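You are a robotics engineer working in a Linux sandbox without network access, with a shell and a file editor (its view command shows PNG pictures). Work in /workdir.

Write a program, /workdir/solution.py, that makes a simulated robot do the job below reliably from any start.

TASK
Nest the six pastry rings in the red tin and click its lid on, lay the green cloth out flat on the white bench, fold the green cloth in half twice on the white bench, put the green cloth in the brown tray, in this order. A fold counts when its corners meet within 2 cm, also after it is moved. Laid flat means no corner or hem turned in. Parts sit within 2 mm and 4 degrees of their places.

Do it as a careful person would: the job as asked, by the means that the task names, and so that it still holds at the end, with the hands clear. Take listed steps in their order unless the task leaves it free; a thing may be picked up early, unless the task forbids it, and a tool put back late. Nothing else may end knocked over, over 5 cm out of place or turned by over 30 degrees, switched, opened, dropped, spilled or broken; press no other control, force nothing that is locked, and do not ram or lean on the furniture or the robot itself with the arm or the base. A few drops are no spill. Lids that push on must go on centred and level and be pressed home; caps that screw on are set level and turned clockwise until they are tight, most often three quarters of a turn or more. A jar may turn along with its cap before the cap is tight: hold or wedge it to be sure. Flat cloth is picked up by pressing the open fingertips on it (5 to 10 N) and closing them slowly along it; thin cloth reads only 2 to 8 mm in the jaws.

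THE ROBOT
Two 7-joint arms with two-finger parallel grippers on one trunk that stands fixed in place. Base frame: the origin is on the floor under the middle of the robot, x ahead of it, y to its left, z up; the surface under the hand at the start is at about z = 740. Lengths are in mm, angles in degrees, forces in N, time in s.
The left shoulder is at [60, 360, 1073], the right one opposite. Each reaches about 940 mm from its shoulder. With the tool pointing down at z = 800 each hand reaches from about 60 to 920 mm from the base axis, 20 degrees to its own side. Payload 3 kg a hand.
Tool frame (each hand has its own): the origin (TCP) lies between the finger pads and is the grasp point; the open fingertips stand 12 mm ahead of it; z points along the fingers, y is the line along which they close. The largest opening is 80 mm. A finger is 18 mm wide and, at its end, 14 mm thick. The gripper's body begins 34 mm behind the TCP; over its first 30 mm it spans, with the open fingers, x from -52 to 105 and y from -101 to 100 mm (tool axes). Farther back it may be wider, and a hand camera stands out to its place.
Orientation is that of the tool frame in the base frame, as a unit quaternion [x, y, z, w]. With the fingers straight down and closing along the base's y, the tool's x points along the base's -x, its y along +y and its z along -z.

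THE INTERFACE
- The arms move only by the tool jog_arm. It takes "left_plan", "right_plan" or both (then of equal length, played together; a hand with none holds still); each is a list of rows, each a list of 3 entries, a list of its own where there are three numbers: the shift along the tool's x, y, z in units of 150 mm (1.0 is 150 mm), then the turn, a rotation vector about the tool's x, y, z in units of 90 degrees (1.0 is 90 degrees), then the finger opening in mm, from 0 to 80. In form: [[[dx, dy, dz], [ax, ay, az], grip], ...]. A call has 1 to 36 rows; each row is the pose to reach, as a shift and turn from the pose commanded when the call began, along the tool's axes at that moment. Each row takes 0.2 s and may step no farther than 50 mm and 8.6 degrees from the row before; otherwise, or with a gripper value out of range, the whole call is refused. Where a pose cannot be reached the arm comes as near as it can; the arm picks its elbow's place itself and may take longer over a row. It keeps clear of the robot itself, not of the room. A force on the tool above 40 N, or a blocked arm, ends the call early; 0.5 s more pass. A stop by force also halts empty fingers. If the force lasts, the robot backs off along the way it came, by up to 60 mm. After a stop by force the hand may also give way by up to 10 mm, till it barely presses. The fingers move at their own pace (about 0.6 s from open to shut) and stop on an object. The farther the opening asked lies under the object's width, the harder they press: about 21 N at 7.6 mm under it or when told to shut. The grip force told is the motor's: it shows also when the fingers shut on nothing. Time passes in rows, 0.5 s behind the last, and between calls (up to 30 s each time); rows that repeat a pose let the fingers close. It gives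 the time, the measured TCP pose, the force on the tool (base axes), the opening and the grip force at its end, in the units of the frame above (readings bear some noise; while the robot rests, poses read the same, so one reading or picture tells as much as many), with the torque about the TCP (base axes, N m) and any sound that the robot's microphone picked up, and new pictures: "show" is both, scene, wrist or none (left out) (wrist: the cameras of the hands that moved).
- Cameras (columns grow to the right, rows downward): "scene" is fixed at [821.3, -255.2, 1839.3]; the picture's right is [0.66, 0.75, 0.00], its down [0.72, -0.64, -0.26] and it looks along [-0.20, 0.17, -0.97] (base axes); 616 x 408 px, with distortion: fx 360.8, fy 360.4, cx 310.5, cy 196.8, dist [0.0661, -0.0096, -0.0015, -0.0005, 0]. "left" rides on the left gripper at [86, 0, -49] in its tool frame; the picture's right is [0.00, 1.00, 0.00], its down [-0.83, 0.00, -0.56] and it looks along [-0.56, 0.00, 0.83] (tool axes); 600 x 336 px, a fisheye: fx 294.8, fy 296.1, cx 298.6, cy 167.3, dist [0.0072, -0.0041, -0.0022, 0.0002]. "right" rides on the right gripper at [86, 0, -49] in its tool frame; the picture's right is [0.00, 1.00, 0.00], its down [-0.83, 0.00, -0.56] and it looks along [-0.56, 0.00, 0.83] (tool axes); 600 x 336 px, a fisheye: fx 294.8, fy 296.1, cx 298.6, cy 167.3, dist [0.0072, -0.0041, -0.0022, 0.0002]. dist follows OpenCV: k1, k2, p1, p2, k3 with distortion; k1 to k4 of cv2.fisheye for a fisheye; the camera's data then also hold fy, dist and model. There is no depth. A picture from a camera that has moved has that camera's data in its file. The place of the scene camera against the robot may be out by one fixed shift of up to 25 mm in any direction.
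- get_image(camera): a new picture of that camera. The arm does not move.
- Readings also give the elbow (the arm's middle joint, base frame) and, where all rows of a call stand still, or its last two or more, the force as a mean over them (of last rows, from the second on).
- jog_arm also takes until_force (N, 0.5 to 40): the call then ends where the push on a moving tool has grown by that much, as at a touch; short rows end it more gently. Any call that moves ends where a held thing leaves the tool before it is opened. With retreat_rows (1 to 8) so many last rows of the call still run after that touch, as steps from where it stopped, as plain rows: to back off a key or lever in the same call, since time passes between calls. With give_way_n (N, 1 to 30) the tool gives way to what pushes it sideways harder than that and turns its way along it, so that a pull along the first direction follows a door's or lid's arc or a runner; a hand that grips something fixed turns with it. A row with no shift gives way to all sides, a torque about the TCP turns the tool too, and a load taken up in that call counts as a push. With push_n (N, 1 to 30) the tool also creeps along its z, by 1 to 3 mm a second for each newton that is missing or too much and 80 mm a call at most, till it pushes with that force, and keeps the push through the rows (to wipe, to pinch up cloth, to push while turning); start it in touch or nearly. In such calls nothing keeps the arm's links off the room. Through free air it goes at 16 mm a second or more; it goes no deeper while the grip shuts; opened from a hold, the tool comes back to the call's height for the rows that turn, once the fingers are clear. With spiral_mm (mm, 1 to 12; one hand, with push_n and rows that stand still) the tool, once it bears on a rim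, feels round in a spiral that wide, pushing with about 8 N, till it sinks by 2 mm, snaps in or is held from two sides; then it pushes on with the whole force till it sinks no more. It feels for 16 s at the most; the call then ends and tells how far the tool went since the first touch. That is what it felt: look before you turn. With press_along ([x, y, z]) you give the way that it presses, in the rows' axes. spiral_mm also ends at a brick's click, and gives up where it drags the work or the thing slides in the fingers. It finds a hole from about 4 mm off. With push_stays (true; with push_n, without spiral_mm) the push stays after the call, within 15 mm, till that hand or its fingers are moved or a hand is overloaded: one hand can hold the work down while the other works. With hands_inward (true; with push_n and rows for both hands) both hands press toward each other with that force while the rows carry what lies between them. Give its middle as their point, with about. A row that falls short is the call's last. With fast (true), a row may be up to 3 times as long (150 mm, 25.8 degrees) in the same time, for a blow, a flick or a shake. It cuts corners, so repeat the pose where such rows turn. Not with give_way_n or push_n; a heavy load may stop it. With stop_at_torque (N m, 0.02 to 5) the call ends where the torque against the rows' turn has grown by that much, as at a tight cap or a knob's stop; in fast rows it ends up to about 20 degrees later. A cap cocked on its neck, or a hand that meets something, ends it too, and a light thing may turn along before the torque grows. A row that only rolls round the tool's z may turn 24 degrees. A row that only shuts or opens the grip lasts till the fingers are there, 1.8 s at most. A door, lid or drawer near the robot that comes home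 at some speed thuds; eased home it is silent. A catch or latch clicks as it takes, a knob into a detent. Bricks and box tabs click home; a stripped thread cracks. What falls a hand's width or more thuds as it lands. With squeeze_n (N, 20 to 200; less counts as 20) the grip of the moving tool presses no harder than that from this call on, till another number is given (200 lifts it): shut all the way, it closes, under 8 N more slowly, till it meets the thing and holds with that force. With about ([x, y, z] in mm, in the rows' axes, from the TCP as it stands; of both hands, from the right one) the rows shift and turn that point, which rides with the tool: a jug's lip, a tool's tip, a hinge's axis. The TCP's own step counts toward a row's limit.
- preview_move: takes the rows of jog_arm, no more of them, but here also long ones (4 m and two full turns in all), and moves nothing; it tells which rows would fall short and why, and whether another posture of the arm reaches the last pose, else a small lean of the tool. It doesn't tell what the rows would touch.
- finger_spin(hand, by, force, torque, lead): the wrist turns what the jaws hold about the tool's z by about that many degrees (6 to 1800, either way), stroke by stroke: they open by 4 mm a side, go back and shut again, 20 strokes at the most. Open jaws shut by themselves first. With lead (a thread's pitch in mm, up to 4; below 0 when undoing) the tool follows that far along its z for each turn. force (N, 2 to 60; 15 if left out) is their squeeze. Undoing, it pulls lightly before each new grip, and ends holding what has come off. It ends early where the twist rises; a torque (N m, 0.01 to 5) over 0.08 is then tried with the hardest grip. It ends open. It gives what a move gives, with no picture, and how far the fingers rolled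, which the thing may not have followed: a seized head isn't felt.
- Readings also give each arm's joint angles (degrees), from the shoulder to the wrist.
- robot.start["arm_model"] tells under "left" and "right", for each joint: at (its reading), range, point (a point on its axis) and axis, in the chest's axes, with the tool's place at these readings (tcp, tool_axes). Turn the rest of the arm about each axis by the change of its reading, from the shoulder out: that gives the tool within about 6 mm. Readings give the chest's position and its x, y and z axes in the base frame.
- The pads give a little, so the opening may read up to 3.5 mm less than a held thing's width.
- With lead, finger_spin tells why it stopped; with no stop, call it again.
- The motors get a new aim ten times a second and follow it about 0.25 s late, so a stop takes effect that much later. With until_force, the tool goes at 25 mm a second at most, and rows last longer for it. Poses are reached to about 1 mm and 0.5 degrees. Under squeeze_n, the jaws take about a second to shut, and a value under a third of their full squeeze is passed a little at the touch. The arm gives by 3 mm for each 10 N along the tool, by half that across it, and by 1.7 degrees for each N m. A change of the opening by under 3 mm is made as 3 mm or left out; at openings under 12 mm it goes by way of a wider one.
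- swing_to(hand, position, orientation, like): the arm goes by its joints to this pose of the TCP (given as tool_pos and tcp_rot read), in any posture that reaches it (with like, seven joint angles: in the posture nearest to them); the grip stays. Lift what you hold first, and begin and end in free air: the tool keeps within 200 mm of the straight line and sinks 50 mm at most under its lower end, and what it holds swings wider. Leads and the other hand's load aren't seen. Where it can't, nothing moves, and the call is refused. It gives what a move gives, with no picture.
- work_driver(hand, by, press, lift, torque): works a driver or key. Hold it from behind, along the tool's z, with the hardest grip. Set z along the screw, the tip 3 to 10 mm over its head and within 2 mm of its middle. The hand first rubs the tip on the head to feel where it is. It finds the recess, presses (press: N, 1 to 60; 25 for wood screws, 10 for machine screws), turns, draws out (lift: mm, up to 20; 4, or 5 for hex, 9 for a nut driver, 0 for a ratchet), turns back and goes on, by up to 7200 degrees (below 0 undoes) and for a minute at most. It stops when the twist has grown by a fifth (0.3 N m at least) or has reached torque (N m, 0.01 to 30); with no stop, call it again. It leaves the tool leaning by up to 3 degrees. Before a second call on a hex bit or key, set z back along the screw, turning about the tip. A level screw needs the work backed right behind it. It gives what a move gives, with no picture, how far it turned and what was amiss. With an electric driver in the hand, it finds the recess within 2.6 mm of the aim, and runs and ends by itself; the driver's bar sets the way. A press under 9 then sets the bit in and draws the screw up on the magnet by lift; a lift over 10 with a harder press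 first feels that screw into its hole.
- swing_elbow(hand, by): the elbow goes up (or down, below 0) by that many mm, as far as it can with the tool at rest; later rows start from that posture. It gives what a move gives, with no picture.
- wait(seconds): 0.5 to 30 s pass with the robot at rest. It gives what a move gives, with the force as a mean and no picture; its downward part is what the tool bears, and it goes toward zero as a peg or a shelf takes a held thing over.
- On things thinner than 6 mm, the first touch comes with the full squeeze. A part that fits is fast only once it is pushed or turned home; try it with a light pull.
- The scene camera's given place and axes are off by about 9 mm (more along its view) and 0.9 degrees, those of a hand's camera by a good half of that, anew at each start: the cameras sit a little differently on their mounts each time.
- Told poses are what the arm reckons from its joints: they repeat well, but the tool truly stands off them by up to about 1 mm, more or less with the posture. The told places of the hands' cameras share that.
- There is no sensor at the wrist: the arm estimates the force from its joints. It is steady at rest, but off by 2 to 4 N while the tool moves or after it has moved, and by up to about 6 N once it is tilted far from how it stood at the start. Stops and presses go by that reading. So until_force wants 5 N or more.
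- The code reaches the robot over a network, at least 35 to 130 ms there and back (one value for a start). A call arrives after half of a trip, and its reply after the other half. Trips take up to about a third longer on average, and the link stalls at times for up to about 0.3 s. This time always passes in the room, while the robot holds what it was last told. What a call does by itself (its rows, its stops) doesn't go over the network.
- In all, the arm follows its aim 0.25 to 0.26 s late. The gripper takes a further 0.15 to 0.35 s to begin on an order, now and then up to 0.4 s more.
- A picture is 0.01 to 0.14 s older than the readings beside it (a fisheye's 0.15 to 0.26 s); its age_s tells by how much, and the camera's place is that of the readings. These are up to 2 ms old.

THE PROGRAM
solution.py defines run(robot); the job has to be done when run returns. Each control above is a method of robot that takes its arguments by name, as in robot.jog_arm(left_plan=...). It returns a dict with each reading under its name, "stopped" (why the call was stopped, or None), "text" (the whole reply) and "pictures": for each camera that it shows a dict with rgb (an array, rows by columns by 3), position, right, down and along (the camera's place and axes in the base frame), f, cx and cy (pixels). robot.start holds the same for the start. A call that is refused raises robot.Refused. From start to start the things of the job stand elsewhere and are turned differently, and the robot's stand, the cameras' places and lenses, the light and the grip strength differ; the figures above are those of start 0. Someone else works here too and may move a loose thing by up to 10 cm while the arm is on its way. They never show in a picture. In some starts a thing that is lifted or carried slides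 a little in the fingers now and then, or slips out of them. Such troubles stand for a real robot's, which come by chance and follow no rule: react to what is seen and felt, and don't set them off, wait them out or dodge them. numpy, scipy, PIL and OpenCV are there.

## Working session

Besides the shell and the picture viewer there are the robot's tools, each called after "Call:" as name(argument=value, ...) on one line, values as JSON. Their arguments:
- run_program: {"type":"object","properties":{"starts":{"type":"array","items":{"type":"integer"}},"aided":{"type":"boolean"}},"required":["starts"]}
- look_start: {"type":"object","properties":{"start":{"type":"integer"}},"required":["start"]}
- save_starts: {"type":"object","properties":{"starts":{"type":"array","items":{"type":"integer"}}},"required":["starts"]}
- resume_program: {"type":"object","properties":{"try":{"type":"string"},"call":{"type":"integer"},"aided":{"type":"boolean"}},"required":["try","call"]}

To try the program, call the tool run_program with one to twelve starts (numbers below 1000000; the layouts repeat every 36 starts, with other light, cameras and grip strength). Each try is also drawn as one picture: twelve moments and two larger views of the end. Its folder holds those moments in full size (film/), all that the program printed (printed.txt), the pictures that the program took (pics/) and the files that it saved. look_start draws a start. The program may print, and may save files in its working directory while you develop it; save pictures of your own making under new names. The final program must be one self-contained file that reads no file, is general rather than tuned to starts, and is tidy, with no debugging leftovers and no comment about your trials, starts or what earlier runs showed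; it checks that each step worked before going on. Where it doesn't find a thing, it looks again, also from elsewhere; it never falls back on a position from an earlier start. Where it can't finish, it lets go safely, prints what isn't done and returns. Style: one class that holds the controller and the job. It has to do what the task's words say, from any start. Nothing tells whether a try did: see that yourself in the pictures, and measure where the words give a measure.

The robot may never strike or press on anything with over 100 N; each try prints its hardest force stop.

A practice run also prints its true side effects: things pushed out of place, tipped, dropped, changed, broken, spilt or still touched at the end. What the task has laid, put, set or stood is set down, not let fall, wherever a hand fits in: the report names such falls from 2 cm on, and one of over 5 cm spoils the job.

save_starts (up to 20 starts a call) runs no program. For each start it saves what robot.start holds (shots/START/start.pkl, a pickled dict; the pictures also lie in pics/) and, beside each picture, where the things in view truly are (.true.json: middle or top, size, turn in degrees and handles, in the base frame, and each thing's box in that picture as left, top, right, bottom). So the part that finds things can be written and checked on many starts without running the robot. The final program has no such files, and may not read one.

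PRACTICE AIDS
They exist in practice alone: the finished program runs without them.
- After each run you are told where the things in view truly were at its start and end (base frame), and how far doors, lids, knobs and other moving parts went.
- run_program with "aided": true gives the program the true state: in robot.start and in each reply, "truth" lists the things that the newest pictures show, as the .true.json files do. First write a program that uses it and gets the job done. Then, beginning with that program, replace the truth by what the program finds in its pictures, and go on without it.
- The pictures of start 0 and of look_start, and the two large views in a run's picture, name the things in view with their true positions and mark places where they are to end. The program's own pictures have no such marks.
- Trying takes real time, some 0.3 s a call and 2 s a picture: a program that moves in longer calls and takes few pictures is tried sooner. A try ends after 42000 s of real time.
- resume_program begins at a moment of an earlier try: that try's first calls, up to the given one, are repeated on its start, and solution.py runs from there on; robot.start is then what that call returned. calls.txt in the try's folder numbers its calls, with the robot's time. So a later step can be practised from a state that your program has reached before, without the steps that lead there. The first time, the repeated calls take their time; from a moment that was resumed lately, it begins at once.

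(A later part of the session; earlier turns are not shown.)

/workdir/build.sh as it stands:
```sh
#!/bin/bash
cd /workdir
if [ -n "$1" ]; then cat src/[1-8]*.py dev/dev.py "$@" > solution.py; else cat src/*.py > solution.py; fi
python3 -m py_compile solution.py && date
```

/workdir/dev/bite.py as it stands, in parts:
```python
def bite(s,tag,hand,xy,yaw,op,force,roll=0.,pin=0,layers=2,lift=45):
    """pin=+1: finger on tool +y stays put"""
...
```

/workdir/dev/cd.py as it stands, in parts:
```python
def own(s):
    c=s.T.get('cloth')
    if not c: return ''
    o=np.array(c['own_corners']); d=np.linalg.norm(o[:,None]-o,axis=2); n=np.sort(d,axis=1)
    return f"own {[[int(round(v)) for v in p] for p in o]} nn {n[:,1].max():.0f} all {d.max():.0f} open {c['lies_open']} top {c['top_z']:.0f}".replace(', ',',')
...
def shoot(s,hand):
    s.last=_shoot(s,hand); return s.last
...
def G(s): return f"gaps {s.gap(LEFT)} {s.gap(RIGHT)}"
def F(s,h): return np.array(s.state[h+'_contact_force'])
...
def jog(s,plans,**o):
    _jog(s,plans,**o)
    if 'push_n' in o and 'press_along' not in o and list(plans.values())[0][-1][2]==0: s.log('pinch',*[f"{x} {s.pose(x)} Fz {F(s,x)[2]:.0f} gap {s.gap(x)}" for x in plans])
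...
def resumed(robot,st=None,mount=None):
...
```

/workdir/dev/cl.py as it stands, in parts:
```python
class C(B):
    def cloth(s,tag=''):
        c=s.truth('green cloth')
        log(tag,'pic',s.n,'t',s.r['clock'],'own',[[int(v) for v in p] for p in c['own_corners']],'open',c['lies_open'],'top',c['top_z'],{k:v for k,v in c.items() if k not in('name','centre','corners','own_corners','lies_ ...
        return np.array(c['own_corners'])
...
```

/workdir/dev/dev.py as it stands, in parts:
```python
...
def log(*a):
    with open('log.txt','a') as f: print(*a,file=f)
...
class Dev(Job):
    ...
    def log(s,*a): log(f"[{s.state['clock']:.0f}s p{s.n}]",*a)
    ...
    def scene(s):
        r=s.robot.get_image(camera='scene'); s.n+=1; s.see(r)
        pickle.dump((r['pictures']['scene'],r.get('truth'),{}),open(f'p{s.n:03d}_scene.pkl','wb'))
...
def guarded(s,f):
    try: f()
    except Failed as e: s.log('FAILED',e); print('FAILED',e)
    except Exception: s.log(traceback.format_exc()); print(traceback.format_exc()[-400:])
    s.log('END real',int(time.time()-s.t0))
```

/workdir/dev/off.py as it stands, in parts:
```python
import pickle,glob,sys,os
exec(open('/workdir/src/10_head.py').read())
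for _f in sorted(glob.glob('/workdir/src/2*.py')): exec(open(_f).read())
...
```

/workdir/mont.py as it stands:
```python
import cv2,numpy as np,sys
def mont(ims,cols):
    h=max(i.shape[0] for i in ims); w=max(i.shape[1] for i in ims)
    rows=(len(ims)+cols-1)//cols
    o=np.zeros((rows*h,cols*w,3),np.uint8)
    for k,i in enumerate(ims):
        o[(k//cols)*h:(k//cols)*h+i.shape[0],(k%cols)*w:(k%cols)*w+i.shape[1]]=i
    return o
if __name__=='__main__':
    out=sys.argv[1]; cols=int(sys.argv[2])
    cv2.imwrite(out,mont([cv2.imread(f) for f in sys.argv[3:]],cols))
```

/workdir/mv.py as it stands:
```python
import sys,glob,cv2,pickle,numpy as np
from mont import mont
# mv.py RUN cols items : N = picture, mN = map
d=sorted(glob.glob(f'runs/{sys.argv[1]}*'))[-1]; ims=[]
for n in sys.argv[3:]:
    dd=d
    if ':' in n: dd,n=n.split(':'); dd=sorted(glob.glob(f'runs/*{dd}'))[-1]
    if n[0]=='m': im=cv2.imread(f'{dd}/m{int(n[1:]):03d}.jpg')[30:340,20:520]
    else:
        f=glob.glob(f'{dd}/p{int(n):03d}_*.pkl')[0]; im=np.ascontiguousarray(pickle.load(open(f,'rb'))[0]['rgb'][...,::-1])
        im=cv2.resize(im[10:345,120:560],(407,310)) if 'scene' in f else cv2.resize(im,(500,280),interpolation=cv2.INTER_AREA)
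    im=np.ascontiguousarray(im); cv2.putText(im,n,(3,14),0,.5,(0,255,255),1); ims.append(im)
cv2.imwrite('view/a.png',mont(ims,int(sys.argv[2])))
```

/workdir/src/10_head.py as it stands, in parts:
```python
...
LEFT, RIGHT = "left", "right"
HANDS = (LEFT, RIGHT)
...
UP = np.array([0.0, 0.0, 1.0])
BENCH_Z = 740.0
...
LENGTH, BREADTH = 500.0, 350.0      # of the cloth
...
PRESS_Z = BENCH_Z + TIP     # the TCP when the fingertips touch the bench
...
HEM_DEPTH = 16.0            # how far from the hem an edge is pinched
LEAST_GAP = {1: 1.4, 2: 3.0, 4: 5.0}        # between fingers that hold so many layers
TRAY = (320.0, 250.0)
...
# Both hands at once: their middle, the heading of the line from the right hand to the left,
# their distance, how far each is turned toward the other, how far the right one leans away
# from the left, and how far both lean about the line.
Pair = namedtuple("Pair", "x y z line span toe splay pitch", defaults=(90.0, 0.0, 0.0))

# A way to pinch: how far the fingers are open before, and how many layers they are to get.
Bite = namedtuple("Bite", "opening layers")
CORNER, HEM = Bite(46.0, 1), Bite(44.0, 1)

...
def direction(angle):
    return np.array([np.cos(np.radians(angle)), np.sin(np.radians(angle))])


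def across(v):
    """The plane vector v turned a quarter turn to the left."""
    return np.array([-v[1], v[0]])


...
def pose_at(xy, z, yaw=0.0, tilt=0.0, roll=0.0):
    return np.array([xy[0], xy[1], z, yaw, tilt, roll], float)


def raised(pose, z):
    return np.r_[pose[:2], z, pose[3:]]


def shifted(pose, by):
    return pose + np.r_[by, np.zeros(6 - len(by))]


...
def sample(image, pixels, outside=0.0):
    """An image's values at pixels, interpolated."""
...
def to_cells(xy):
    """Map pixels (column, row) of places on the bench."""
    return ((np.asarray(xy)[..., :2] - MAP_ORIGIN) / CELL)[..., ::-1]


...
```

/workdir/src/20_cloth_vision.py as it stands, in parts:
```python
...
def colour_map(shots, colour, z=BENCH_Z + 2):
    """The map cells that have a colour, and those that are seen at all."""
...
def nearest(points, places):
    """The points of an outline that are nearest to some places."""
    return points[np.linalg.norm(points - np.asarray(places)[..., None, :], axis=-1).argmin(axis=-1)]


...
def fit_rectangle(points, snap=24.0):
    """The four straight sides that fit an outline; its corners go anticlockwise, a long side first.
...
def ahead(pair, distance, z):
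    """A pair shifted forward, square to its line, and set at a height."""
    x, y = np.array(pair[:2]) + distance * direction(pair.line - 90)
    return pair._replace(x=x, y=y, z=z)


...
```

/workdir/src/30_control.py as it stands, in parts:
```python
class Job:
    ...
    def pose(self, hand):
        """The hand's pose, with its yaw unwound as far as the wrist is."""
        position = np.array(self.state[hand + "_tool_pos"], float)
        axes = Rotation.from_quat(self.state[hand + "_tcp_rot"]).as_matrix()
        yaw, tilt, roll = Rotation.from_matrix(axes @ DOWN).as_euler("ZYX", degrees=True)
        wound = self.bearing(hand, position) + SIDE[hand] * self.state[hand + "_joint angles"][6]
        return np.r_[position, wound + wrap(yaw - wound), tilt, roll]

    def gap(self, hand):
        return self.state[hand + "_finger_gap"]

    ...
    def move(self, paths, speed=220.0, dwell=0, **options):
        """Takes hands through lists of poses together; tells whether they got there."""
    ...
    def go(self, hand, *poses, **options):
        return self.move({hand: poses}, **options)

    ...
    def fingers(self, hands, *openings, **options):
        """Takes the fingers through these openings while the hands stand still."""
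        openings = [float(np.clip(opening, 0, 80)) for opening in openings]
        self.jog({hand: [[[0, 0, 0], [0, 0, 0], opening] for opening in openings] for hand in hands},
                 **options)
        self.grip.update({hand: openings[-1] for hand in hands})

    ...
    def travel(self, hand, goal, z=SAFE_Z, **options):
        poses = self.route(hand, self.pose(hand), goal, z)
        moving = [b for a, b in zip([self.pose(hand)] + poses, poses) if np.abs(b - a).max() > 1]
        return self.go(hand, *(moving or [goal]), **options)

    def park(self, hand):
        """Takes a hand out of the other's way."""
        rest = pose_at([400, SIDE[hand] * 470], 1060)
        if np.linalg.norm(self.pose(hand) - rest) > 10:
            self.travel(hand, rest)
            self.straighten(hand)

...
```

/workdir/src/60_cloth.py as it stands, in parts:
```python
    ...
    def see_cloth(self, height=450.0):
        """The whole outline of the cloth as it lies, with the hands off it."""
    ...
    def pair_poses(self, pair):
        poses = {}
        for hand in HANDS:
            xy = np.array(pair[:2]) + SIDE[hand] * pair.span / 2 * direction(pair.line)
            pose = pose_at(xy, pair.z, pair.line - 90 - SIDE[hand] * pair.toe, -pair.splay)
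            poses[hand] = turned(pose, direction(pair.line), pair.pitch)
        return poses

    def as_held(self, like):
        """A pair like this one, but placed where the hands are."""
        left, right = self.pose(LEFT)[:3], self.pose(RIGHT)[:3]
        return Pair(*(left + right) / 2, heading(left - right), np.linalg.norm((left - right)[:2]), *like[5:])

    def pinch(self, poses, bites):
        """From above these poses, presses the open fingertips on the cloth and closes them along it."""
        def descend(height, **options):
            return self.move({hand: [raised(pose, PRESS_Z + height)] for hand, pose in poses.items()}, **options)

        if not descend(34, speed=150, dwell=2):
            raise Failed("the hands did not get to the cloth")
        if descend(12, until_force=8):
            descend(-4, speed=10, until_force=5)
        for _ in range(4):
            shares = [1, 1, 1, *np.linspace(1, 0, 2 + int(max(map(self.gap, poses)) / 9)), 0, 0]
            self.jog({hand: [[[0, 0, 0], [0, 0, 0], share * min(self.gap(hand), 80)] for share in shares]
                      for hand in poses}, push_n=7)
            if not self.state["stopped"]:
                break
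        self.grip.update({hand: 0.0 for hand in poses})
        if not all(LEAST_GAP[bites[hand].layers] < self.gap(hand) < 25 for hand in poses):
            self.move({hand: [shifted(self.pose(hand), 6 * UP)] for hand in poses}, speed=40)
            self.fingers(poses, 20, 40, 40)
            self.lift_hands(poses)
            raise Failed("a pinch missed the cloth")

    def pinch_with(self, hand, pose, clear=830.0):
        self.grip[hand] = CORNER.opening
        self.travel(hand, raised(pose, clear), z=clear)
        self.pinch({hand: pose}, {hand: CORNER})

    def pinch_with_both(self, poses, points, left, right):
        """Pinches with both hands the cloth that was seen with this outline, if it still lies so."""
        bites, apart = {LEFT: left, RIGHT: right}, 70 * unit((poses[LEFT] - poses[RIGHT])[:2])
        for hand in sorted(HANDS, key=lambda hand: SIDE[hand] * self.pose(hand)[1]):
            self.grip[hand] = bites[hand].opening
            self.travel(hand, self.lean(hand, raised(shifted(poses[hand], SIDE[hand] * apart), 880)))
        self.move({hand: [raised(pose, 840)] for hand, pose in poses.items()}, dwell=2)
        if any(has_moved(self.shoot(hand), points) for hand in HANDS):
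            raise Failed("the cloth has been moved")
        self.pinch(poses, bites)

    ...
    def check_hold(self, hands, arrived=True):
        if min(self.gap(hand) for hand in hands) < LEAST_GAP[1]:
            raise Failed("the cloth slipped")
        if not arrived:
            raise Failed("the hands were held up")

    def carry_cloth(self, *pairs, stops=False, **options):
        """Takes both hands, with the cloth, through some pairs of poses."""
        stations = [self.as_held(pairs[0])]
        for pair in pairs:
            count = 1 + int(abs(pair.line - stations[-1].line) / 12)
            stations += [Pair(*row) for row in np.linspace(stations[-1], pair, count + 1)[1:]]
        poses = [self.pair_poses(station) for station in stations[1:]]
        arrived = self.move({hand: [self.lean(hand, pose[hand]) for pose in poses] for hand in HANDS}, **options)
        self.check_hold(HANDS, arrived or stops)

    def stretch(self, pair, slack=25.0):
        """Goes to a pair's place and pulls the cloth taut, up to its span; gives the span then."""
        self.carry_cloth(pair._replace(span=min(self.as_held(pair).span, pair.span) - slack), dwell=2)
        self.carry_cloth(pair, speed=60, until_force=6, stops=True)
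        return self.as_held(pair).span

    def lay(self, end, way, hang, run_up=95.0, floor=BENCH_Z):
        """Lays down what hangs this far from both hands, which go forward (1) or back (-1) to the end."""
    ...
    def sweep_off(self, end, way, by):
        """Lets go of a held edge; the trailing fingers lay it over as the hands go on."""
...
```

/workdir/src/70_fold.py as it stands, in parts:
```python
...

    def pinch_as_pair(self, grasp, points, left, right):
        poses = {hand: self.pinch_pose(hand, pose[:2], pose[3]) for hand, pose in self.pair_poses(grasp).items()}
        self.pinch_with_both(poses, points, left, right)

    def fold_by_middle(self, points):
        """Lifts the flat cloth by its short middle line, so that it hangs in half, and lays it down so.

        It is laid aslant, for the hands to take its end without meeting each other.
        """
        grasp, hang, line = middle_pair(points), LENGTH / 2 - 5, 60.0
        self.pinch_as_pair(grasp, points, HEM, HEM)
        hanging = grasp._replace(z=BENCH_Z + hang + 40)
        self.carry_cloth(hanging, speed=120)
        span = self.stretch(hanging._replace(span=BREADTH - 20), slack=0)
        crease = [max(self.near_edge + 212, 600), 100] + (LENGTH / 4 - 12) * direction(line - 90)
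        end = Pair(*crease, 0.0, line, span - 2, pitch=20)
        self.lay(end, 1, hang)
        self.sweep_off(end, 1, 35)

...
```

```bash
cd /workdir && cat dev/p1.py; for r in 029 030; do tail -22 runs/${r}_start27/log.txt | cut -c1-260; done; grep BITE runs/035_start27/log.txt | cut -c1-220;  grep BITE runs/034_start27/log.txt | cut -c1-220
```

```text
def prev(s,pairs):
    P=[s.pair_poses(p) for p in pairs]
    t=s.robot.preview_move(**{h+'_plan':s.rows(h,[p[h] for p in P]) for h in HANDS})['text']
    return '.' if 'short' not in t else ('C' if 'other arm' in t else 'S' if 'stretched' in t else '?')
def exp(s):
    s.move({h:[pose_at([550,SIDE[h]*300],1000,-SIDE[h]*45)] for h in HANDS})
    for line,x,y,z in ((150,540,-30,756),(150,610,-30,756),(135,560,0,756),(90,450,0,765),(90,330,0,1100),(90,620,0,880)):
        for toe,splay in ((45,0),(45,12),(55,0),(55,12),(90,0)):
            o=''
            for span in (220,200,190,180,170,160,150):
                g=Pair(x,y,z,line,span,toe,splay)
                o+=prev(s,[g._replace(line=90,span=350,z=max(z,850)),g._replace(line=(90+line)/2,span=300,z=max(z,850)),g._replace(span=260),g])
            log(line,x,z,'toe',toe,'splay',splay,o)
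def run(robot):
    s=Dev(robot); guarded(s,lambda:exp(s))
[617s p2] cloth_outline area 165 (448,-200 a89 b4) (789,-201 a82 b4) (786,274 a83 b6) (448,298 a89 b3)
      mid [610.9  45. ] ax -90 L [468.7 492.5] B [348.3 342.3] rough 10 blunt 12
      own [[790,-192,747],[449,-197,746],[447,299,743],[789,278,742]] nn 343 all 599 open 0.94 top 755
[617s p2] flat False
[635s p4] pinch left [611.2 268.3 754.9 -90.2   0.    0.2] Fz 8 gap 2.4 right [ 612.3 -176.9  754.2   90.2    0.2   -0.4] Fz 7 gap 2.4
[638s p5]   carry [610.9  45.7 955.   90.1 445.2] gaps 2.2 2.4 own [[597,-206,782],[588,-198,794],[606,294,789],[621,284,762]] nn 32 all 500 open 0.14 top 952
[641s p6]   carry [421.  -16.  960.  113.  451.2] gaps 2.2 2.4 own [[510,-250,790],[497,-249,801],[308,208,802],[320,202,772]] nn 33 all 501 open 0.14 top 962
[645s p7]   carry [669.5  89.5 762.  113.  451.2] gaps 2.2 2.4 own [[621,-206,743],[631,-195,749],[432,259,747],[408,240,741]] nn 31 all 502 open 0.51 top 764
[645s p7] lay gaps 2.2 2.4 [580.7 297.  761.4 -66.9  -0.2 -20. ] [ 757.2 -117.8  763.3  112.9    1.1    3.9]
[651s p7] fold_lengthwise 
[659s p8] cloth_outline area 91 (618,-206 a101 b2) (781,-135 a78 b3) (585,320 a84 b5) (411,233 a116 b2)
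      mid [590.3  53.5] ax -66 L [502.4 489.7] B [176.8 192.3] rough 9 blunt 14
      own [[620,-206,743],[630,-195,748],[432,259,747],[408,240,741]] nn 31 all 502 open 0.52 top 758
[661s p9] cloth_outline area 91 (619,-206 a99 b3) (780,-133 a81 b2) (584,321 a85 b4) (411,233 a116 b2)
      mid [590.5  53.7] ax -66 L [502.  490.5] B [177.  192.5] rough 9 blunt 14
      own [[620,-206,743],[630,-195,748],[432,259,747],[408,240,741]] nn 31 all 502 open 0.52 top 758
[667s p10] cloth_outline area 91 (412,234 a114 b2) (619,-206 a100 b2) (780,-133 a81 b2) (583,315 a86 b5)
      mid [591.   53.8] ax -66 L [501.2 490.5] B [176.7 191.6] rough 8 blunt 13
      own [[620,-206,743],[630,-195,748],[432,259,747],[408,240,741]] nn 31 all 502 open 0.52 top 758
[676s p12] fold_crosswise FAILED the cloth has been moved
[676s p12] FAILED the cloth has been moved
[676s p12] END real 161
[688s p14]   carry [ 600.8   56.9 1016.    22.4  151.7] gaps 3.5 4.2 own [[547,18,769],[529,4,786],[511,32,783],[518,16,788]] nn 28 all 41 open 0.05 top 1027
[694s p14]   ! the left forearm leant on something, up to 8 N
[694s p15]   carry [ 349.   110.  1021.    90.   151.7] gaps 3.5 4.2 own [[353,38,782],[359,19,798],[332,13,795],[344,17,795]] nn 26 all 35 open 0.04 top 1039
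[702s p16]   carry [680.  110.  762.   90.  151.7] gaps 3.5 4.2 own [[459,33,741],[489,15,741],[464,12,746],[468,14,741]] nn 21 all 35 open 0.24 top 780
[702s p16] lay gaps 3.5 4.2 [678.7 185.8 760.9 -90.   -0.3 -20. ] [680.4  35.8 763.5  92.8 -20.3  -0.4]
[708s p16] fold_crosswise 
[716s p17] cloth_outline area 46 (470,10 a106 b1) (724,21 a87 b3) (713,202 a87 b4) (456,188 a94 b2)
      mid [590.7 105.2] ax 3 L [254.7 256.5] B [180.9 178.4] rough 8 blunt 4
      own [[460,32,741],[490,15,741],[468,10,745],[468,14,741]] nn 22 all 34 open 0.26 top 759
[720s p18] find_tray mid [ 517.4 -413.3] ax -0 L [302.1 305. ] B [237.8 232.3] rough 10 blunt 0 true [520.0, -410.0, 755.0]
[734s p19] find_tray mid [ 519.9 -170.1] ax -0 L [317.6 304.2] B [242.7 237. ] rough 9 blunt 9 true [522.0, -165.0, 755.0]
[734s p19] slide_tray 
[737s p20] cloth_outline area 46 (470,11 a108 b0) (725,22 a86 b3) (713,200 a95 b2) (459,189 a95 b3)
      mid [591.9 105.4] ax 2 L [255.2 254.2] B [178.3 179. ] rough 9 blunt 3
      own [[460,32,741],[490,15,741],[468,10,745],[468,14,741]] nn 22 all 34 open 0.26 top 759
[756s p22] pinch left [483.6 171.  756.8 -87.4   0.1   0.1] Fz 12 gap 6.2 right [491.   30.4 756.9  92.6  -8.1  -0.3] Fz 11 gap 6.6
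[760s p23]   carry [ 591.9  101.1 1028.    92.4  142.7] gaps 3.5 4.0 own [[563,202,952],[624,211,850],[595,14,1014],[586,19,992]] nn 119 all 258 open 0.1 top 1050
[762s p23]   ! left hand out of reach, approached as far as the arm can: row 6 (row 6: joint 1 at its end (1 is at the shoulder); short by 8.0 mm and 0.0 degrees)
[762s p23] lay FAILED the hands were held up
[762s p23] stow FAILED the hands were held up
[762s p23] FAILED the hands were held up
[762s p23] END real 542
[682s p6] BITE scoop roll z 754.7 gap 2.2 lifted 2.2 pics 4 5 6 own [[599,312,743],[416,13,741],[413,-4,743],[584,309,744]] nn 17 all 367 open 0.49 top 794
[699s p9] BITE scoop level z 753.9 gap 3.3 lifted 2.6 pics 7 8 9 own [[598,307,743],[424,9,782],[428,2,807],[581,302,745]] nn 26 all 355 open 0.49 top 807
[720s p12] BITE top 28N z 755.3 gap 40.7 lifted 0.0 pics 10 11 12 own [[595,306,743],[409,20,741],[410,3,741],[577,299,745]] nn 19 all 355 open 0.5 top 759
[753s p17] BITE squeeze L1 z 753.1 gap 2.6 lifted 2.6 pics 15 16 17 own [[588,296,796],[409,23,741],[410,0,741],[590,285,789]] nn 23 all 350 open 0.47 top 803
[790s p22] BITE scoop crease z 755.6 gap 2.4 lifted 2.4 pics 20 21 22 own [[590,313,750],[410,22,741],[412,-1,741],[584,299,741]] nn 23 all 361 open 0.48 top 795
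```

```bash
cd /workdir && python3 - <<'E'
import re
p='src/10_head.py'; t=open(p).read()
t=t.replace('''# their distance, how far each is turned toward the other, how far the right one leans away
# from the left, and how far both lean about the line.''','''# their distance, how far each is turned toward the other, how far each leans toward its camera,
# and how far both lean about the line.''')
t=t.replace('''# A way to pinch: how far the fingers are open before, and how many layers they are to get.
Bite = namedtuple("Bite", "opening layers")
CORNER, HEM = Bite(46.0, 1), Bite(44.0, 1)''','''# A way to pinch: how far the fingers are open before, and how hard they press on the cloth.
Bite = namedtuple("Bite", "opening force")
CORNER, HEM, DOUBLE = Bite(46.0, 7), Bite(44.0, 7), Bite(72.0, 12)''')
t=t.replace('LEAST_GAP = {1: 1.4, 2: 3.0, 4: 5.0}        # between fingers that hold so many layers','LEAST_GAP = 1.4             # between fingers that hold cloth')
open(p,'w').write(t)
for p in ('src/50_room.py','src/60_cloth.py','src/70_fold.py'):
    t=open(p).read()
    t=t.replace('LEAST_GAP[1]','LEAST_GAP').replace('LEAST_GAP[bites[hand].layers]','LEAST_GAP')
    open(p,'w').write(t)
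p='src/60_cloth.py'; t=open(p).read()
t=t.replace('def pinch(self, poses, bites):','def pinch(self, poses, bite):').replace('push_n=7)','push_n=bite.force)')
t=t.replace('self.pinch({hand: pose}, {hand: CORNER})','self.pinch({hand: pose}, CORNER)')
t=t.replace('def pinch_with_both(self, poses, points, left, right):','def pinch_with_both(self, poses, points, bite):')
t=t.replace('bites, apart = {LEFT: left, RIGHT: right}, 70 *','apart = 70 *').replace('bites[hand].opening','bite.opening').replace('self.pinch(poses, bites)','self.pinch(poses, bite)')
t=t.replace('''for hand in HANDS},
                             points, CORNER, CORNER)''','''for hand in HANDS}, points, CORNER)''')
open(p,'w').write(t)
p='src/70_fold.py'; t=open(p).read()
t=t.replace('def pinch_as_pair(self, grasp, points, left, right):','def pinch_as_pair(self, grasp, points, bite):').replace('(poses, points, left, right)','(poses, points, bite)').replace('points, HEM, HEM)','points, HEM)')
open(p,'w').write(t)
E
cat > dev/c4.py <<'E'
def rel(s,tag):
    s.scene(); s.log(tag,G(s),own(s))
def exp(s):
    s.verbose=1
    p=s.see_cloth(380)
    r=fit_rectangle(p); hang=BREADTH/2-5
    g=Pair(*r.middle,PRESS_Z,90+r.axis%180,r.breadths.mean()-2*19)
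    g=ahead(g,-4,PRESS_Z)
    s.pinch_as_pair(g,p,DOUBLE); rel(s,'pinched'); s.shoot(LEFT)
    s.carry_cloth(g._replace(z=PRESS_Z+60),speed=80,dwell=2); s.shoot(LEFT); s.shoot(RIGHT)
    h=g._replace(z=BENCH_Z+hang+45)
    s.carry_cloth(h,speed=100,dwell=2); s.shoot(LEFT)
    span=s.stretch(h._replace(span=g.span+12),slack=0)
    end=Pair(470+hang,90,0.,90.,span-2,pitch=20)
    s.lay(end,1,hang); s.shoot(LEFT)
    s.carry_cloth(ahead(end,30,PRESS_Z+10),speed=60); s.carry_cloth(ahead(end,60,PRESS_Z+10),speed=60)
    s.sweep_off(end,1,40); rel(s,'released')
    s.see_cloth(300)
def run(robot):
    s=resumed(robot,27); guarded(s,lambda:exp(s))
E
./build.sh dev/cd.py dev/c4.py
```

```text
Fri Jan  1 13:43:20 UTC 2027
```

Call:
resume_program(try="031_start27", call=367, aided=true)

```text
start 27: the program ran to its end; ended at 732 s after 47 calls; force stops 0; side effects: none; picture: runs/039_start27/film.png
truly, at the start (base frame, mm): red tin middle [520.0, 266.0, 750.0], turned -20.0 degrees; purple pastry ring middle [623.0, 287.0, 755.0], turned 5.0 degrees; green pastry ring middle [376.0, 263.0, 755.0], turned -68.0 degrees; yellow pastry ring middle [446.0, 399.0, 755.0], turned -130.0 degrees; orange pastry ring middle [666.0, 416.0, 755.0], turned 42.0 degrees; pink pastry ring middle [537.0, 479.0, 755.0], turned 57.0 degrees; teal pastry ring middle [602.0, 146.0, 755.0], turned 48.0 degrees; red tin lid middle [747.0, 204.0, 764.0], turned -171.0 degrees; green cloth middle [585.0, -75.0, 760.0], its own corners [[497.0, 20.0, 741.0], [618.0, -23.0, 741.0], [642.0, -65.0, 760.0], [501.0, -171.0, 742.0]], 22% lying open; white bench top [660.0, -10.0, 740.0], turned -90.0 degrees; shift tray top [520.0, -410.0, 744.0], turned -90.0 degrees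; brown tray middle [520.0, -410.0, 755.0], turned -90.0 degrees
truly, at the end (base frame, mm): red tin middle [523.0, 465.0, 750.0], turned -26.0 degrees; red tin lid middle [523.0, 465.0, 774.0], turned -176.0 degrees; green cloth middle [631.0, 94.0, 744.0], its own corners [[524.0, 191.0, 741.0], [547.0, 212.0, 741.0], [545.0, 216.0, 746.0], [558.0, 217.0, 742.0]], 27% lying open; white bench top [660.0, -10.0, 740.0], turned -90.0 degrees; shift tray top [520.0, -410.0, 744.0], turned -90.0 degrees
```

```bash
cd /workdir && cut -c1-200 runs/039_start27/log.txt; ls runs/039_start27/*.pkl | xargs -n1 basename | tr '\n' ' '
```

```text
[666s p2] cloth_outline area 91 (404,10 a90 b2) (620,-122 a84 b4) (807,192 a80 b3) (588,317 a97 b5)
      mid [604.7  99.3] ax 59 L [365.5 357.7] B [252.8 253.4] rough 5 blunt 4
      own [[598,315,742],[414,18,741],[404,10,744],[585,316,743]] nn 13 all 361 open 0.52 top 753
[668s p3] cloth_outline area 91 (404,10 a90 b1) (619,-122 a86 b4) (807,192 a80 b3) (588,318 a95 b5)
      mid [604.5  99.6] ax 59 L [365.4 358.2] B [253.3 252.7] rough 5 blunt 5
      own [[598,315,742],[414,18,741],[404,10,744],[585,316,743]] nn 13 all 361 open 0.52 top 753
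[688s p5]   ! stopped in row 12 (right hand): the held thing left the tool; the commanded pose is now the measured one
[688s p5] pinch left [511.4 149.7 756.1 -31.   -0.1   0.1] Fz 3 gap 6.4 right [696.3  42.4 754.9 149.1  -0.3  -0.2] Fz 2 gap 7.9
[691s p5] pinch left [511.8 149.3 755.7 -31.1  -0.2   0.3] Fz 12 gap 3.7 right [697.5  43.2 754.  149.1  -0.2  -0.3] Fz 12 gap 3.5
[691s p6] pinched gaps 3.7 3.5 own [[594,294,743],[428,32,741],[422,33,743],[569,286,744]] nn 26 all 313 open 0.43 top 773
[693s p8]   carry [602.5  96.1 812.  149.1 215. ] gaps 3.7 3.5 own [[590,277,743],[435,52,741],[429,52,745],[565,270,742]] nn 26 all 277 open 0.38 top 823 [0,22,21,136,-19,23,7] [10,62,33,69,-34,58,-1
[696s p11]   carry [602.5  96.1 955.  149.1 215. ] gaps 3.7 3.5 own [[521,155,766],[502,157,792],[489,148,793],[504,176,796]] nn 32 all 42 open 0.06 top 971 [-5,0,29,136,0,42,-5] [8,50,37,68,-29,70,-1
[698s p13]   carry [602.5  96.1 955.  149.1 216.2] gaps 3.7 3.5 own [[523,156,766],[504,159,792],[491,150,793],[505,176,796]] nn 32 all 42 open 0.06 top 972 [-5,0,29,136,-1,42,-5] [8,49,37,69,-29,69,-
[699s p14]   carry [602.5  96.1 955.  149.1 227. ] gaps 3.7 3.5 own [[520,153,767],[501,157,793],[488,149,794],[501,172,797]] nn 32 all 42 open 0.06 top 971 [-5,0,29,137,0,42,-5] [8,50,37,69,-29,69,-1
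[699s p14] stretch 219 gaps 3.7 3.5 F [ 2.9 -0.8 -0.6] [-1.8  0.7 -0.3]
[703s p15]   carry [375.   90.  955.   90.  216.7] gaps 3.7 3.5 own [[388,190,766],[380,209,792],[366,215,793],[395,215,796]] nn 33 all 43 open 0.06 top 971 [8,-24,20,161,12,42,-71] [0,-5,46,142,6,41,
[707s p16]   carry [640.   90.  762.   90.  216.7] gaps 3.7 3.5 own [[465,192,741],[489,212,741],[486,216,745],[501,217,742]] nn 31 all 44 open 0.25 top 778 [1,46,14,95,-7,58,-72] [6,61,30,75,-19,67,-
[707s p16] lay gaps 3.7 3.5 [641.  196.8 763.8 -90.6  -0.1 -19.9] [638.9 -20.2 763.2  89.8   0.3  19.8]
[709s p18]   carry [670.   90.  762.   90.  216.7] gaps 4.0 3.5 own [[494,191,741],[517,211,741],[515,216,745],[528,217,742]] nn 30 all 43 open 0.25 top 777 [2,51,13,86,-7,63,-72] [9,67,29,61,-18,74,-
[710s p19]   carry [700.   90.  762.   90.  216.7] gaps 4.0 3.5 own [[523,191,741],[546,211,741],[545,216,745],[557,217,742]] nn 30 all 43 open 0.25 top 779 [3,56,13,77,-7,67,-72] [7,66,29,64,-20,64,-
[721s p20] released gaps 26.0 26.4 own [[524,191,741],[547,212,741],[545,216,746],[558,217,742]] nn 31 all 43 open 0.27 top 762
[730s p21] cloth_outline area 49 (551,-39 a94 b4) (732,-37 a83 b4) (734,224 a82 b4) (553,217 a133 b6) (524,181 a132 b4)
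      mid [634.5  90.6] ax -87 L [255.7 261.5] B [181.4 213.2] rough 20 blunt 25
      own [[524,191,741],[547,212,741],[545,216,746],[558,217,742]] nn 31 all 43 open 0.27 top 762
[732s p22] cloth_outline area 48 (550,-36 a93 b4) (730,-34 a88 b4) (732,225 a79 b5) (552,217 a136 b8) (525,186 a136 b7)
      mid [633.3  92.6] ax -87 L [253.3 258.5] B [179.8 211.4] rough 19 blunt 26
      own [[524,191,741],[547,212,741],[545,216,746],[558,217,742]] nn 31 all 43 open 0.27 top 762
[732s p22] END real 238
p001_scene.pkl p002_right.pkl p003_right.pkl p004_left.pkl p005_right.pkl p006_scene.pkl p007_left.pkl p008_scene.pkl p009_left.pkl p010_right.pkl p011_scene.pkl p012_left.pkl p013_scene.pkl p014_scene.pkl p015_scene.pkl p016_scene.pkl p017_left.pkl p018_scene.pkl p019_scene.pkl p020_scene.pkl p021_right.pkl p022_right.pkl 
```

```bash
cd /workdir
python3 mv.py 039 3 7 9 12 17 m21 20
cat > dev/c4.py <<'E'
def rel(s,tag):
    s.scene(); s.log(tag,G(s),own(s))
def pinch2(s,poses,ops,force):
    def descend(height, **o): return s.move({h:[raised(p,PRESS_Z+height)] for h,p in poses.items()},**o)
    for h in poses: s.grip[h]=ops[h]
    descend(34,speed=150,dwell=3)
    if descend(12,until_force=8): descend(-4,speed=10,until_force=5)
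    for _ in range(4):
        shares=[1,1,1,*np.linspace(1,0,2+int(max(map(s.gap,poses))/7)),0,0]
        s.jog({h:[[[0,0,0],[0,0,0],sh*min(s.gap(h),80)] for sh in shares] for h in poses},push_n=force)
        if not s.state['stopped']: break
    for h in poses: s.grip[h]=0.
def exp(s):
    s.verbose=1
    p=s.see_cloth(380)
    r=fit_rectangle(p); hang=BREADTH/2-5
    g=Pair(*r.middle,PRESS_Z,90+r.axis%180,r.breadths.mean())
    g=ahead(g,-2,PRESS_Z); d=direction(g.line)
    P=s.pair_poses(g); eL=nearest(p,P[LEFT][:2]); eR=nearest(p,P[RIGHT][:2])
    s.park(RIGHT); s.grip[LEFT]=44.
    a=pose_at(eL-16*d,PRESS_Z,P[LEFT][3])
    s.travel(LEFT,raised(a,800),dwell=2); s.shoot(LEFT)
    s.go(LEFT,raised(a,PRESS_Z+12),until_force=8); s.go(LEFT,raised(a,PRESS_Z-4),speed=10,until_force=5)
    z=s.pose(LEFT)[2]
    s.go(LEFT,raised(shifted(a,-40*d),z),speed=25,push_n=4); s.log('stroked',z,s.pose(LEFT),F(s,LEFT)); s.shoot(LEFT)
    s.go(LEFT,raised(s.pose(LEFT),800),raised(shifted(a,-10*d),815),dwell=3); sh=s.shoot(LEFT); rel(s,'after stroke')
    m=colour_map([sh],'cloth',BENCH_Z+1)[0].astype(np.float32); us=np.arange(-20,70,1.)
    ins=[us[np.argmax(sample(m,to_cells(eL+k*across(d)-us[:,None]*d))>.5)] for k in (-60,-29,0,29,60)]; s.log('edge moved',ins)
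    eL=eL-d*(ins[1]+ins[3])/2
    poses={LEFT:pose_at(eL-7*d,PRESS_Z,P[LEFT][3],-8),RIGHT:pose_at(eR+11*d,PRESS_Z,P[RIGHT][3],-8)}
    s.grip[RIGHT]=56.
    s.travel(RIGHT,raised(shifted(poses[RIGHT],-70*d),880)); s.move({h:[raised(q,820)] for h,q in poses.items()})
    pinch2(s,poses,{LEFT:50.,RIGHT:56.},8); rel(s,'pinched'); s.shoot(LEFT); s.shoot(RIGHT)
    g=s.as_held(g)._replace(splay=8)
    s.carry_cloth(g._replace(z=PRESS_Z+60),speed=80,dwell=2); s.shoot(LEFT); s.shoot(RIGHT)
    span=s.stretch(g._replace(z=PRESS_Z+70,span=245),slack=0)
    h=g._replace(z=BENCH_Z+hang+45,span=span-1)
    s.carry_cloth(h,speed=100,dwell=2); s.shoot(LEFT)
    end=Pair(470+hang,90,0.,90.,span-2,pitch=20)
    s.lay(end,1,hang); s.shoot(LEFT)
    s.sweep_off(end,1,40); rel(s,'released')
    s.see_cloth(300)
def run(robot):
    s=resumed(robot,27); guarded(s,lambda:exp(s))
E
./build.sh dev/cd.py dev/c4.py
```

```text
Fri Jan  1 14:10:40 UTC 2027
```

View /workdir/view/a.png

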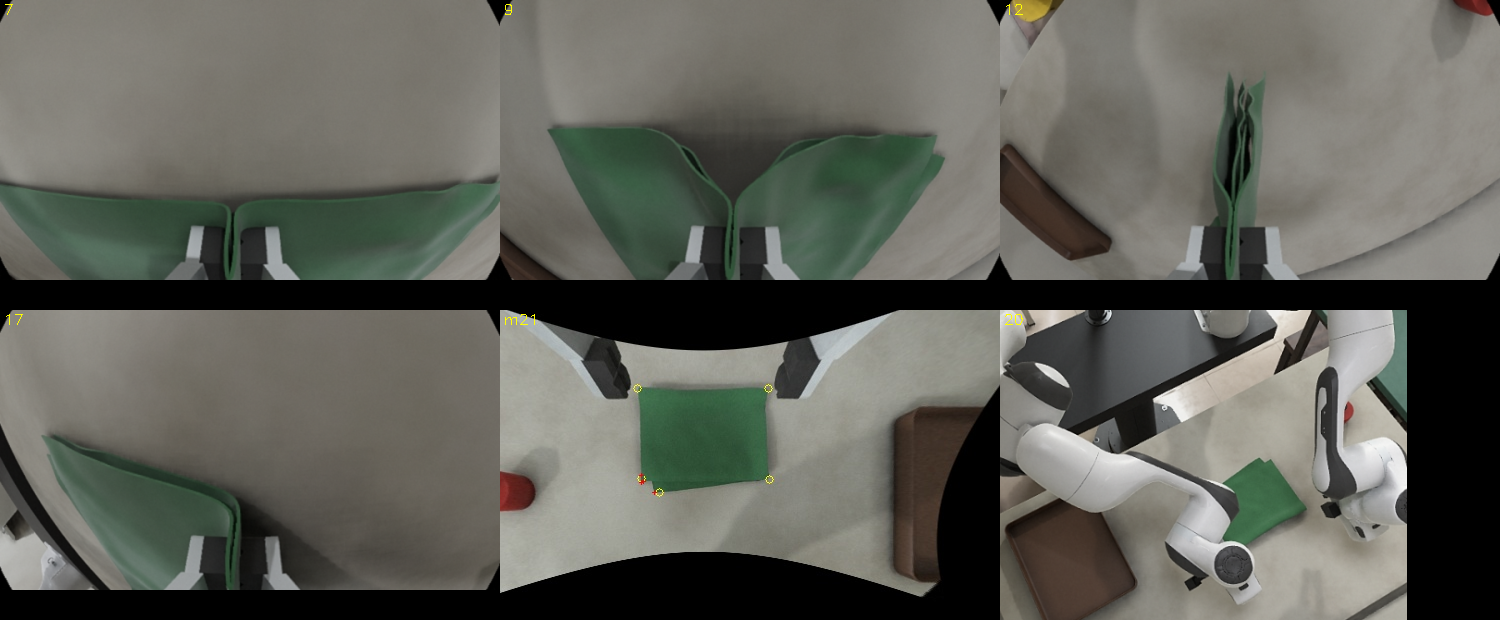

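Call:
resume_program(try="031_start27", call=367, aided=true)

```text
start 27: the program ran to its end; ended at 746 s after 50 calls; force stops 0; side effects: none; picture: runs/040_start27/film.png
truly, at the start (base frame, mm): red tin middle [520.0, 266.0, 750.0], turned -20.0 degrees; purple pastry ring middle [623.0, 287.0, 755.0], turned 5.0 degrees; green pastry ring middle [376.0, 263.0, 755.0], turned -68.0 degrees; yellow pastry ring middle [446.0, 399.0, 755.0], turned -130.0 degrees; orange pastry ring middle [666.0, 416.0, 755.0], turned 42.0 degrees; pink pastry ring middle [537.0, 479.0, 755.0], turned 57.0 degrees; teal pastry ring middle [602.0, 146.0, 755.0], turned 48.0 degrees; red tin lid middle [747.0, 204.0, 764.0], turned -171.0 degrees; green cloth middle [585.0, -75.0, 760.0], its own corners [[497.0, 20.0, 741.0], [618.0, -23.0, 741.0], [642.0, -65.0, 760.0], [501.0, -171.0, 742.0]], 22% lying open; white bench top [660.0, -10.0, 740.0], turned -90.0 degrees; shift tray top [520.0, -410.0, 744.0], turned -90.0 degrees; brown tray middle [520.0, -410.0, 755.0], turned -90.0 degrees
truly, at the end (base frame, mm): red tin middle [523.0, 465.0, 750.0], turned -26.0 degrees; red tin lid middle [523.0, 465.0, 774.0], turned -176.0 degrees; green cloth middle [544.0, 47.0, 749.0], its own corners [[513.0, 88.0, 741.0], [399.0, -39.0, 741.0], [493.0, 216.0, 745.0], [482.0, 209.0, 741.0]], 34% lying open; white bench top [660.0, -10.0, 740.0], turned -90.0 degrees; shift tray top [520.0, -410.0, 744.0], turned -90.0 degrees
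```

```bash
cd /workdir && cut -c1-170 runs/040_start27/log.txt | tail -24; ls runs/040_start27/*.pkl | xargs -n1 basename | tr '\n' ' '; python3 mv.py 040 3 4 5 6 9 12 13
```

```text
[668s p3] cloth_outline area 91 (405,11 a91 b2) (619,-122 a87 b4) (807,191 a81 b4) (588,317 a97 b4)
      mid [604.4  99.4] ax 59 L [365.4 357.1] B [252.8 251.5] rough 5 blunt 4
      own [[598,315,742],[414,18,741],[404,10,744],[585,316,743]] nn 13 all 361 open 0.52 top 753
[682s p4] stroked 756.3 [542.  135.  755.9 -31.3   0.1   0.2] [-1.7  4.4  5.1]
[684s p7] after stroke gaps 44.2 80.1 own [[595,305,742],[425,28,741],[414,22,742],[583,301,741]] nn 13 all 336 open 0.47 top 769
[684s p7] edge moved [np.float64(33.0), np.float64(43.0), np.float64(40.0), np.float64(40.0), np.float64(37.0)]
[708s p7] pinch left [537.1 137.5 756.2 -31.1  -7.9   0.2] Fz 8 gap 6.2 right [699.7  39.4 754.9 148.6  -8.1  -0.2] Fz 8 gap 6.6
[708s p8] pinched gaps 6.2 6.6 own [[600,296,742],[436,31,741],[430,25,742],[586,287,742]] nn 17 all 320 open 0.43 top 781
[710s p11]   carry [618.4  88.5 812.  148.9 189.9] gaps 2.4 3.3 own [[610,291,742],[442,25,741],[440,35,745],[589,274,743]] nn 27 all 315 open 0.41 top 816 [4,24,17,135,-
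[712s p14]   carry [618.4  88.5 822.  148.9 189.7] gaps 2.4 3.3 own [[612,286,743],[447,24,741],[446,43,744],[587,266,743]] nn 32 all 310 open 0.4 top 829 [3,22,18,136,-2
[714s p15]   carry [618.4  88.5 822.  148.9 245. ] gaps 2.4 3.3 own [[610,276,744],[461,40,741],[452,69,743],[587,255,744]] nn 31 all 279 open 0.38 top 826 [3,20,18,139,-
[714s p15] stretch 224 gaps 2.4 3.3 F [ 0.9 -0.4  0.5] [-1.7  1.7  0.2]
[717s p16]   carry [618.4  88.5 955.  148.9 222.7] gaps 2.4 3.3 own [[607,164,742],[615,-19,741],[513,150,792],[522,156,782]] nn 183 all 204 open 0.13 top 958 [-5,0,29,13
[720s p18]   carry [375.   90.  955.   90.  221.7] gaps 2.4 3.3 own [[471,95,741],[399,-50,741],[379,214,795],[393,208,782]] nn 162 all 270 open 0.12 top 958 [8,-24,20,16
[724s p19]   carry [640.   90.  762.   90.  221.7] gaps 2.4 3.3 own [[514,88,741],[399,-39,741],[492,218,744],[482,211,741]] nn 171 all 273 open 0.32 top 773 [0,47,16,95,
[724s p19] lay gaps 2.4 3.3 [641.  199.9 763.8 -90.2  -0.  -19.9] [639.8 -21.4 764.1  89.7  -0.2  19.8]
[736s p21] released gaps 26.4 26.2 own [[513,88,741],[399,-39,741],[493,216,745],[482,209,741]] nn 171 all 272 open 0.34 top 772
[744s p22] cloth_outline area 61 (397,-39 a91 b3) (513,-110 a117 b2) (661,-29 a106 b6) (658,218 a86 b5) (484,213 a102 b5) (452,86 a113 b2)
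      mid [543.3  64.1] ax 80 L [278.3 344.7] B [174.7 290. ] rough 42 blunt 78
      own [[513,88,741],[399,-39,741],[493,216,745],[482,209,741]] nn 171 all 272 open 0.34 top 772
[746s p23] cloth_outline area 61 (397,-40 a92 b3) (513,-110 a116 b1) (663,-24 a104 b5) (658,218 a86 b5) (485,207 a102 b6) (453,87 a113 b1)
      mid [546.8  63.3] ax 75 L [331.  261.8] B [200.1 236.3] rough 41 blunt 64
      own [[513,88,741],[399,-39,741],[493,216,745],[482,209,741]] nn 171 all 272 open 0.34 top 772
[746s p23] END real 245
p001_scene.pkl p002_right.pkl p003_right.pkl p004_left.pkl p005_left.pkl p006_left.pkl p007_scene.pkl p008_scene.pkl p009_left.pkl p010_right.pkl p011_scene.pkl p012_left.pkl p013_right.pkl p014_scene.pkl p015_scene.pkl p016_scene.pkl p017_left.pkl p018_scene.pkl p019_scene.pkl p020_left.pkl p021_scene.pkl p022_right.pkl p023_right.pkl 
```

View /workdir/view/a.png

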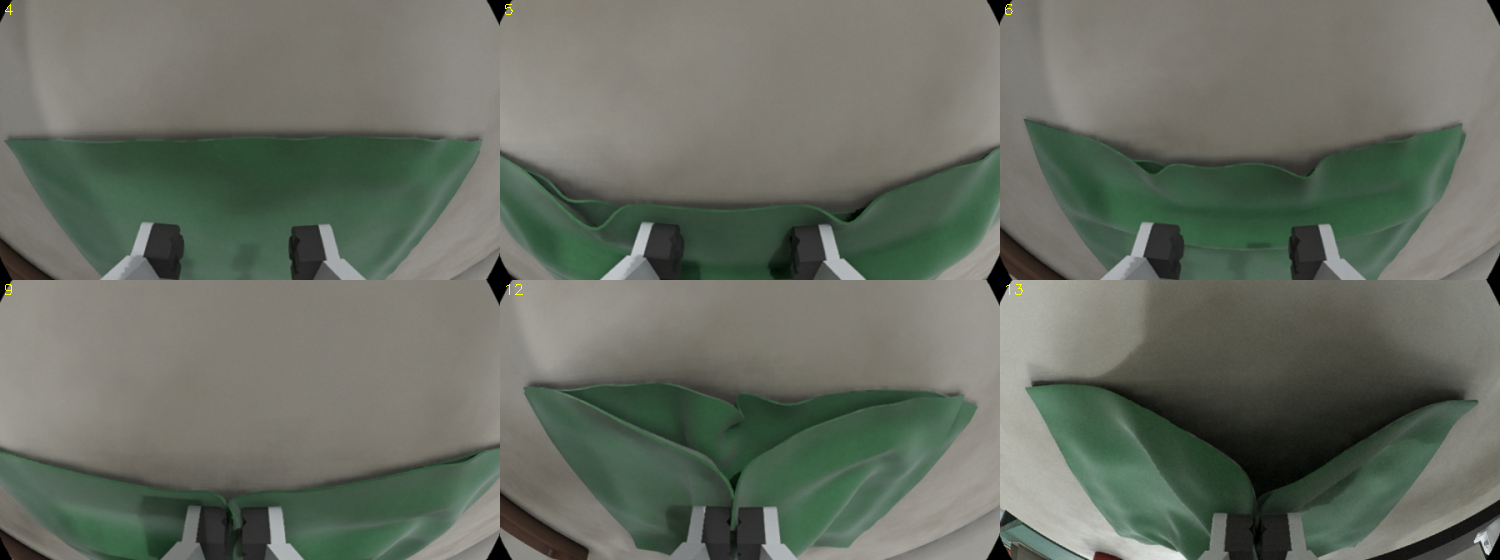

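```bash
cd /workdir
cat > dev/c4.py <<'E'
def oc(s): s.scene(); return np.array(s.T['cloth']['own_corners'])
def exp(s):
    g=Pair(604.5,99.5,PRESS_Z,149,252.); d=direction(g.line); ax=direction(59)
    P=s.pair_poses(g)
    s.park(RIGHT)
    for force,op in ((4,72.),(7,72.),(15,72.)):
        s.grip[LEFT]=op
        a=pose_at(P[LEFT][:2]-22*d,PRESS_Z,P[LEFT][3])
        s.travel(LEFT,raised(a,785),z=785,dwell=3); o0=oc(s); f0=F(s,LEFT)
        s.go(LEFT,raised(a,PRESS_Z+12),until_force=8); s.go(LEFT,raised(a,PRESS_Z-4),speed=10,until_force=5)
        s.fingers([LEFT],*[op]*6,push_n=force)
        s.log('FORCE',force,s.pose(LEFT)[2],F(s,LEFT)-f0,own(s))
        for gap in (60,48,36,24,16,10,0):
            s.fingers([LEFT],(s.grip[LEFT]+gap)/2,gap,gap,push_n=force)
            m=(oc(s)-o0)[:,:2]@ax*[-1,1,1,-1]; n=s.shoot(LEFT).n
            log(f'  gap {s.gap(LEFT):.0f} z {s.pose(LEFT)[2]:.1f} F {(F(s,LEFT)-f0)[2]:.1f} top {m[[3,2]]} bottom {m[[0,1]]} p{n}')
        p=s.pose(LEFT); s.go(LEFT,shifted(p,25*UP),speed=60,dwell=2); log('  lifted',s.gap(LEFT),s.shoot(LEFT).n); s.go(LEFT,shifted(p,5*UP),speed=60); s.go(LEFT,p,speed=10)
        s.fingers([LEFT],*np.linspace(14,80,10),80,80,push_n=force)
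        m=(oc(s)-o0)[:,:2]@ax*[-1,1,1,-1]; log('  reopened',m[[3,2]],m[[0,1]])
        s.go(LEFT,raised(p,800),dwell=2); log('  ',s.shoot(LEFT).n,own(s))
def run(robot):
    s=resumed(robot,27); guarded(s,lambda:exp(s))
E
./build.sh dev/cd.py dev/c4.py
```

```text
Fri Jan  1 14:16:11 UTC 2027
```

Call:
resume_program(try="031_start27", call=367, aided=true)

```text
start 27: the program ran to its end; ended at 769 s after 104 calls; force stops 0; side effects: none; picture: runs/041_start27/film.png
truly, at the start (base frame, mm): red tin middle [520.0, 266.0, 750.0], turned -20.0 degrees; purple pastry ring middle [623.0, 287.0, 755.0], turned 5.0 degrees; green pastry ring middle [376.0, 263.0, 755.0], turned -68.0 degrees; yellow pastry ring middle [446.0, 399.0, 755.0], turned -130.0 degrees; orange pastry ring middle [666.0, 416.0, 755.0], turned 42.0 degrees; pink pastry ring middle [537.0, 479.0, 755.0], turned 57.0 degrees; teal pastry ring middle [602.0, 146.0, 755.0], turned 48.0 degrees; red tin lid middle [747.0, 204.0, 764.0], turned -171.0 degrees; green cloth middle [585.0, -75.0, 760.0], its own corners [[497.0, 20.0, 741.0], [618.0, -23.0, 741.0], [642.0, -65.0, 760.0], [501.0, -171.0, 742.0]], 22% lying open; white bench top [660.0, -10.0, 740.0], turned -90.0 degrees; shift tray top [520.0, -410.0, 744.0], turned -90.0 degrees; brown tray middle [520.0, -410.0, 755.0], turned -90.0 degrees
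truly, at the end (base frame, mm): red tin middle [523.0, 465.0, 750.0], turned -26.0 degrees; red tin lid middle [523.0, 465.0, 774.0], turned -176.0 degrees; green cloth middle [599.0, 108.0, 743.0], its own corners [[598.0, 315.0, 742.0], [413.0, 33.0, 741.0], [402.0, 29.0, 744.0], [572.0, 308.0, 743.0]], 50% lying open; white bench top [660.0, -10.0, 740.0], turned -90.0 degrees; shift tray top [520.0, -410.0, 744.0], turned -90.0 degrees; brown tray middle [520.0, -410.0, 755.0], turned -90.0 degrees
```

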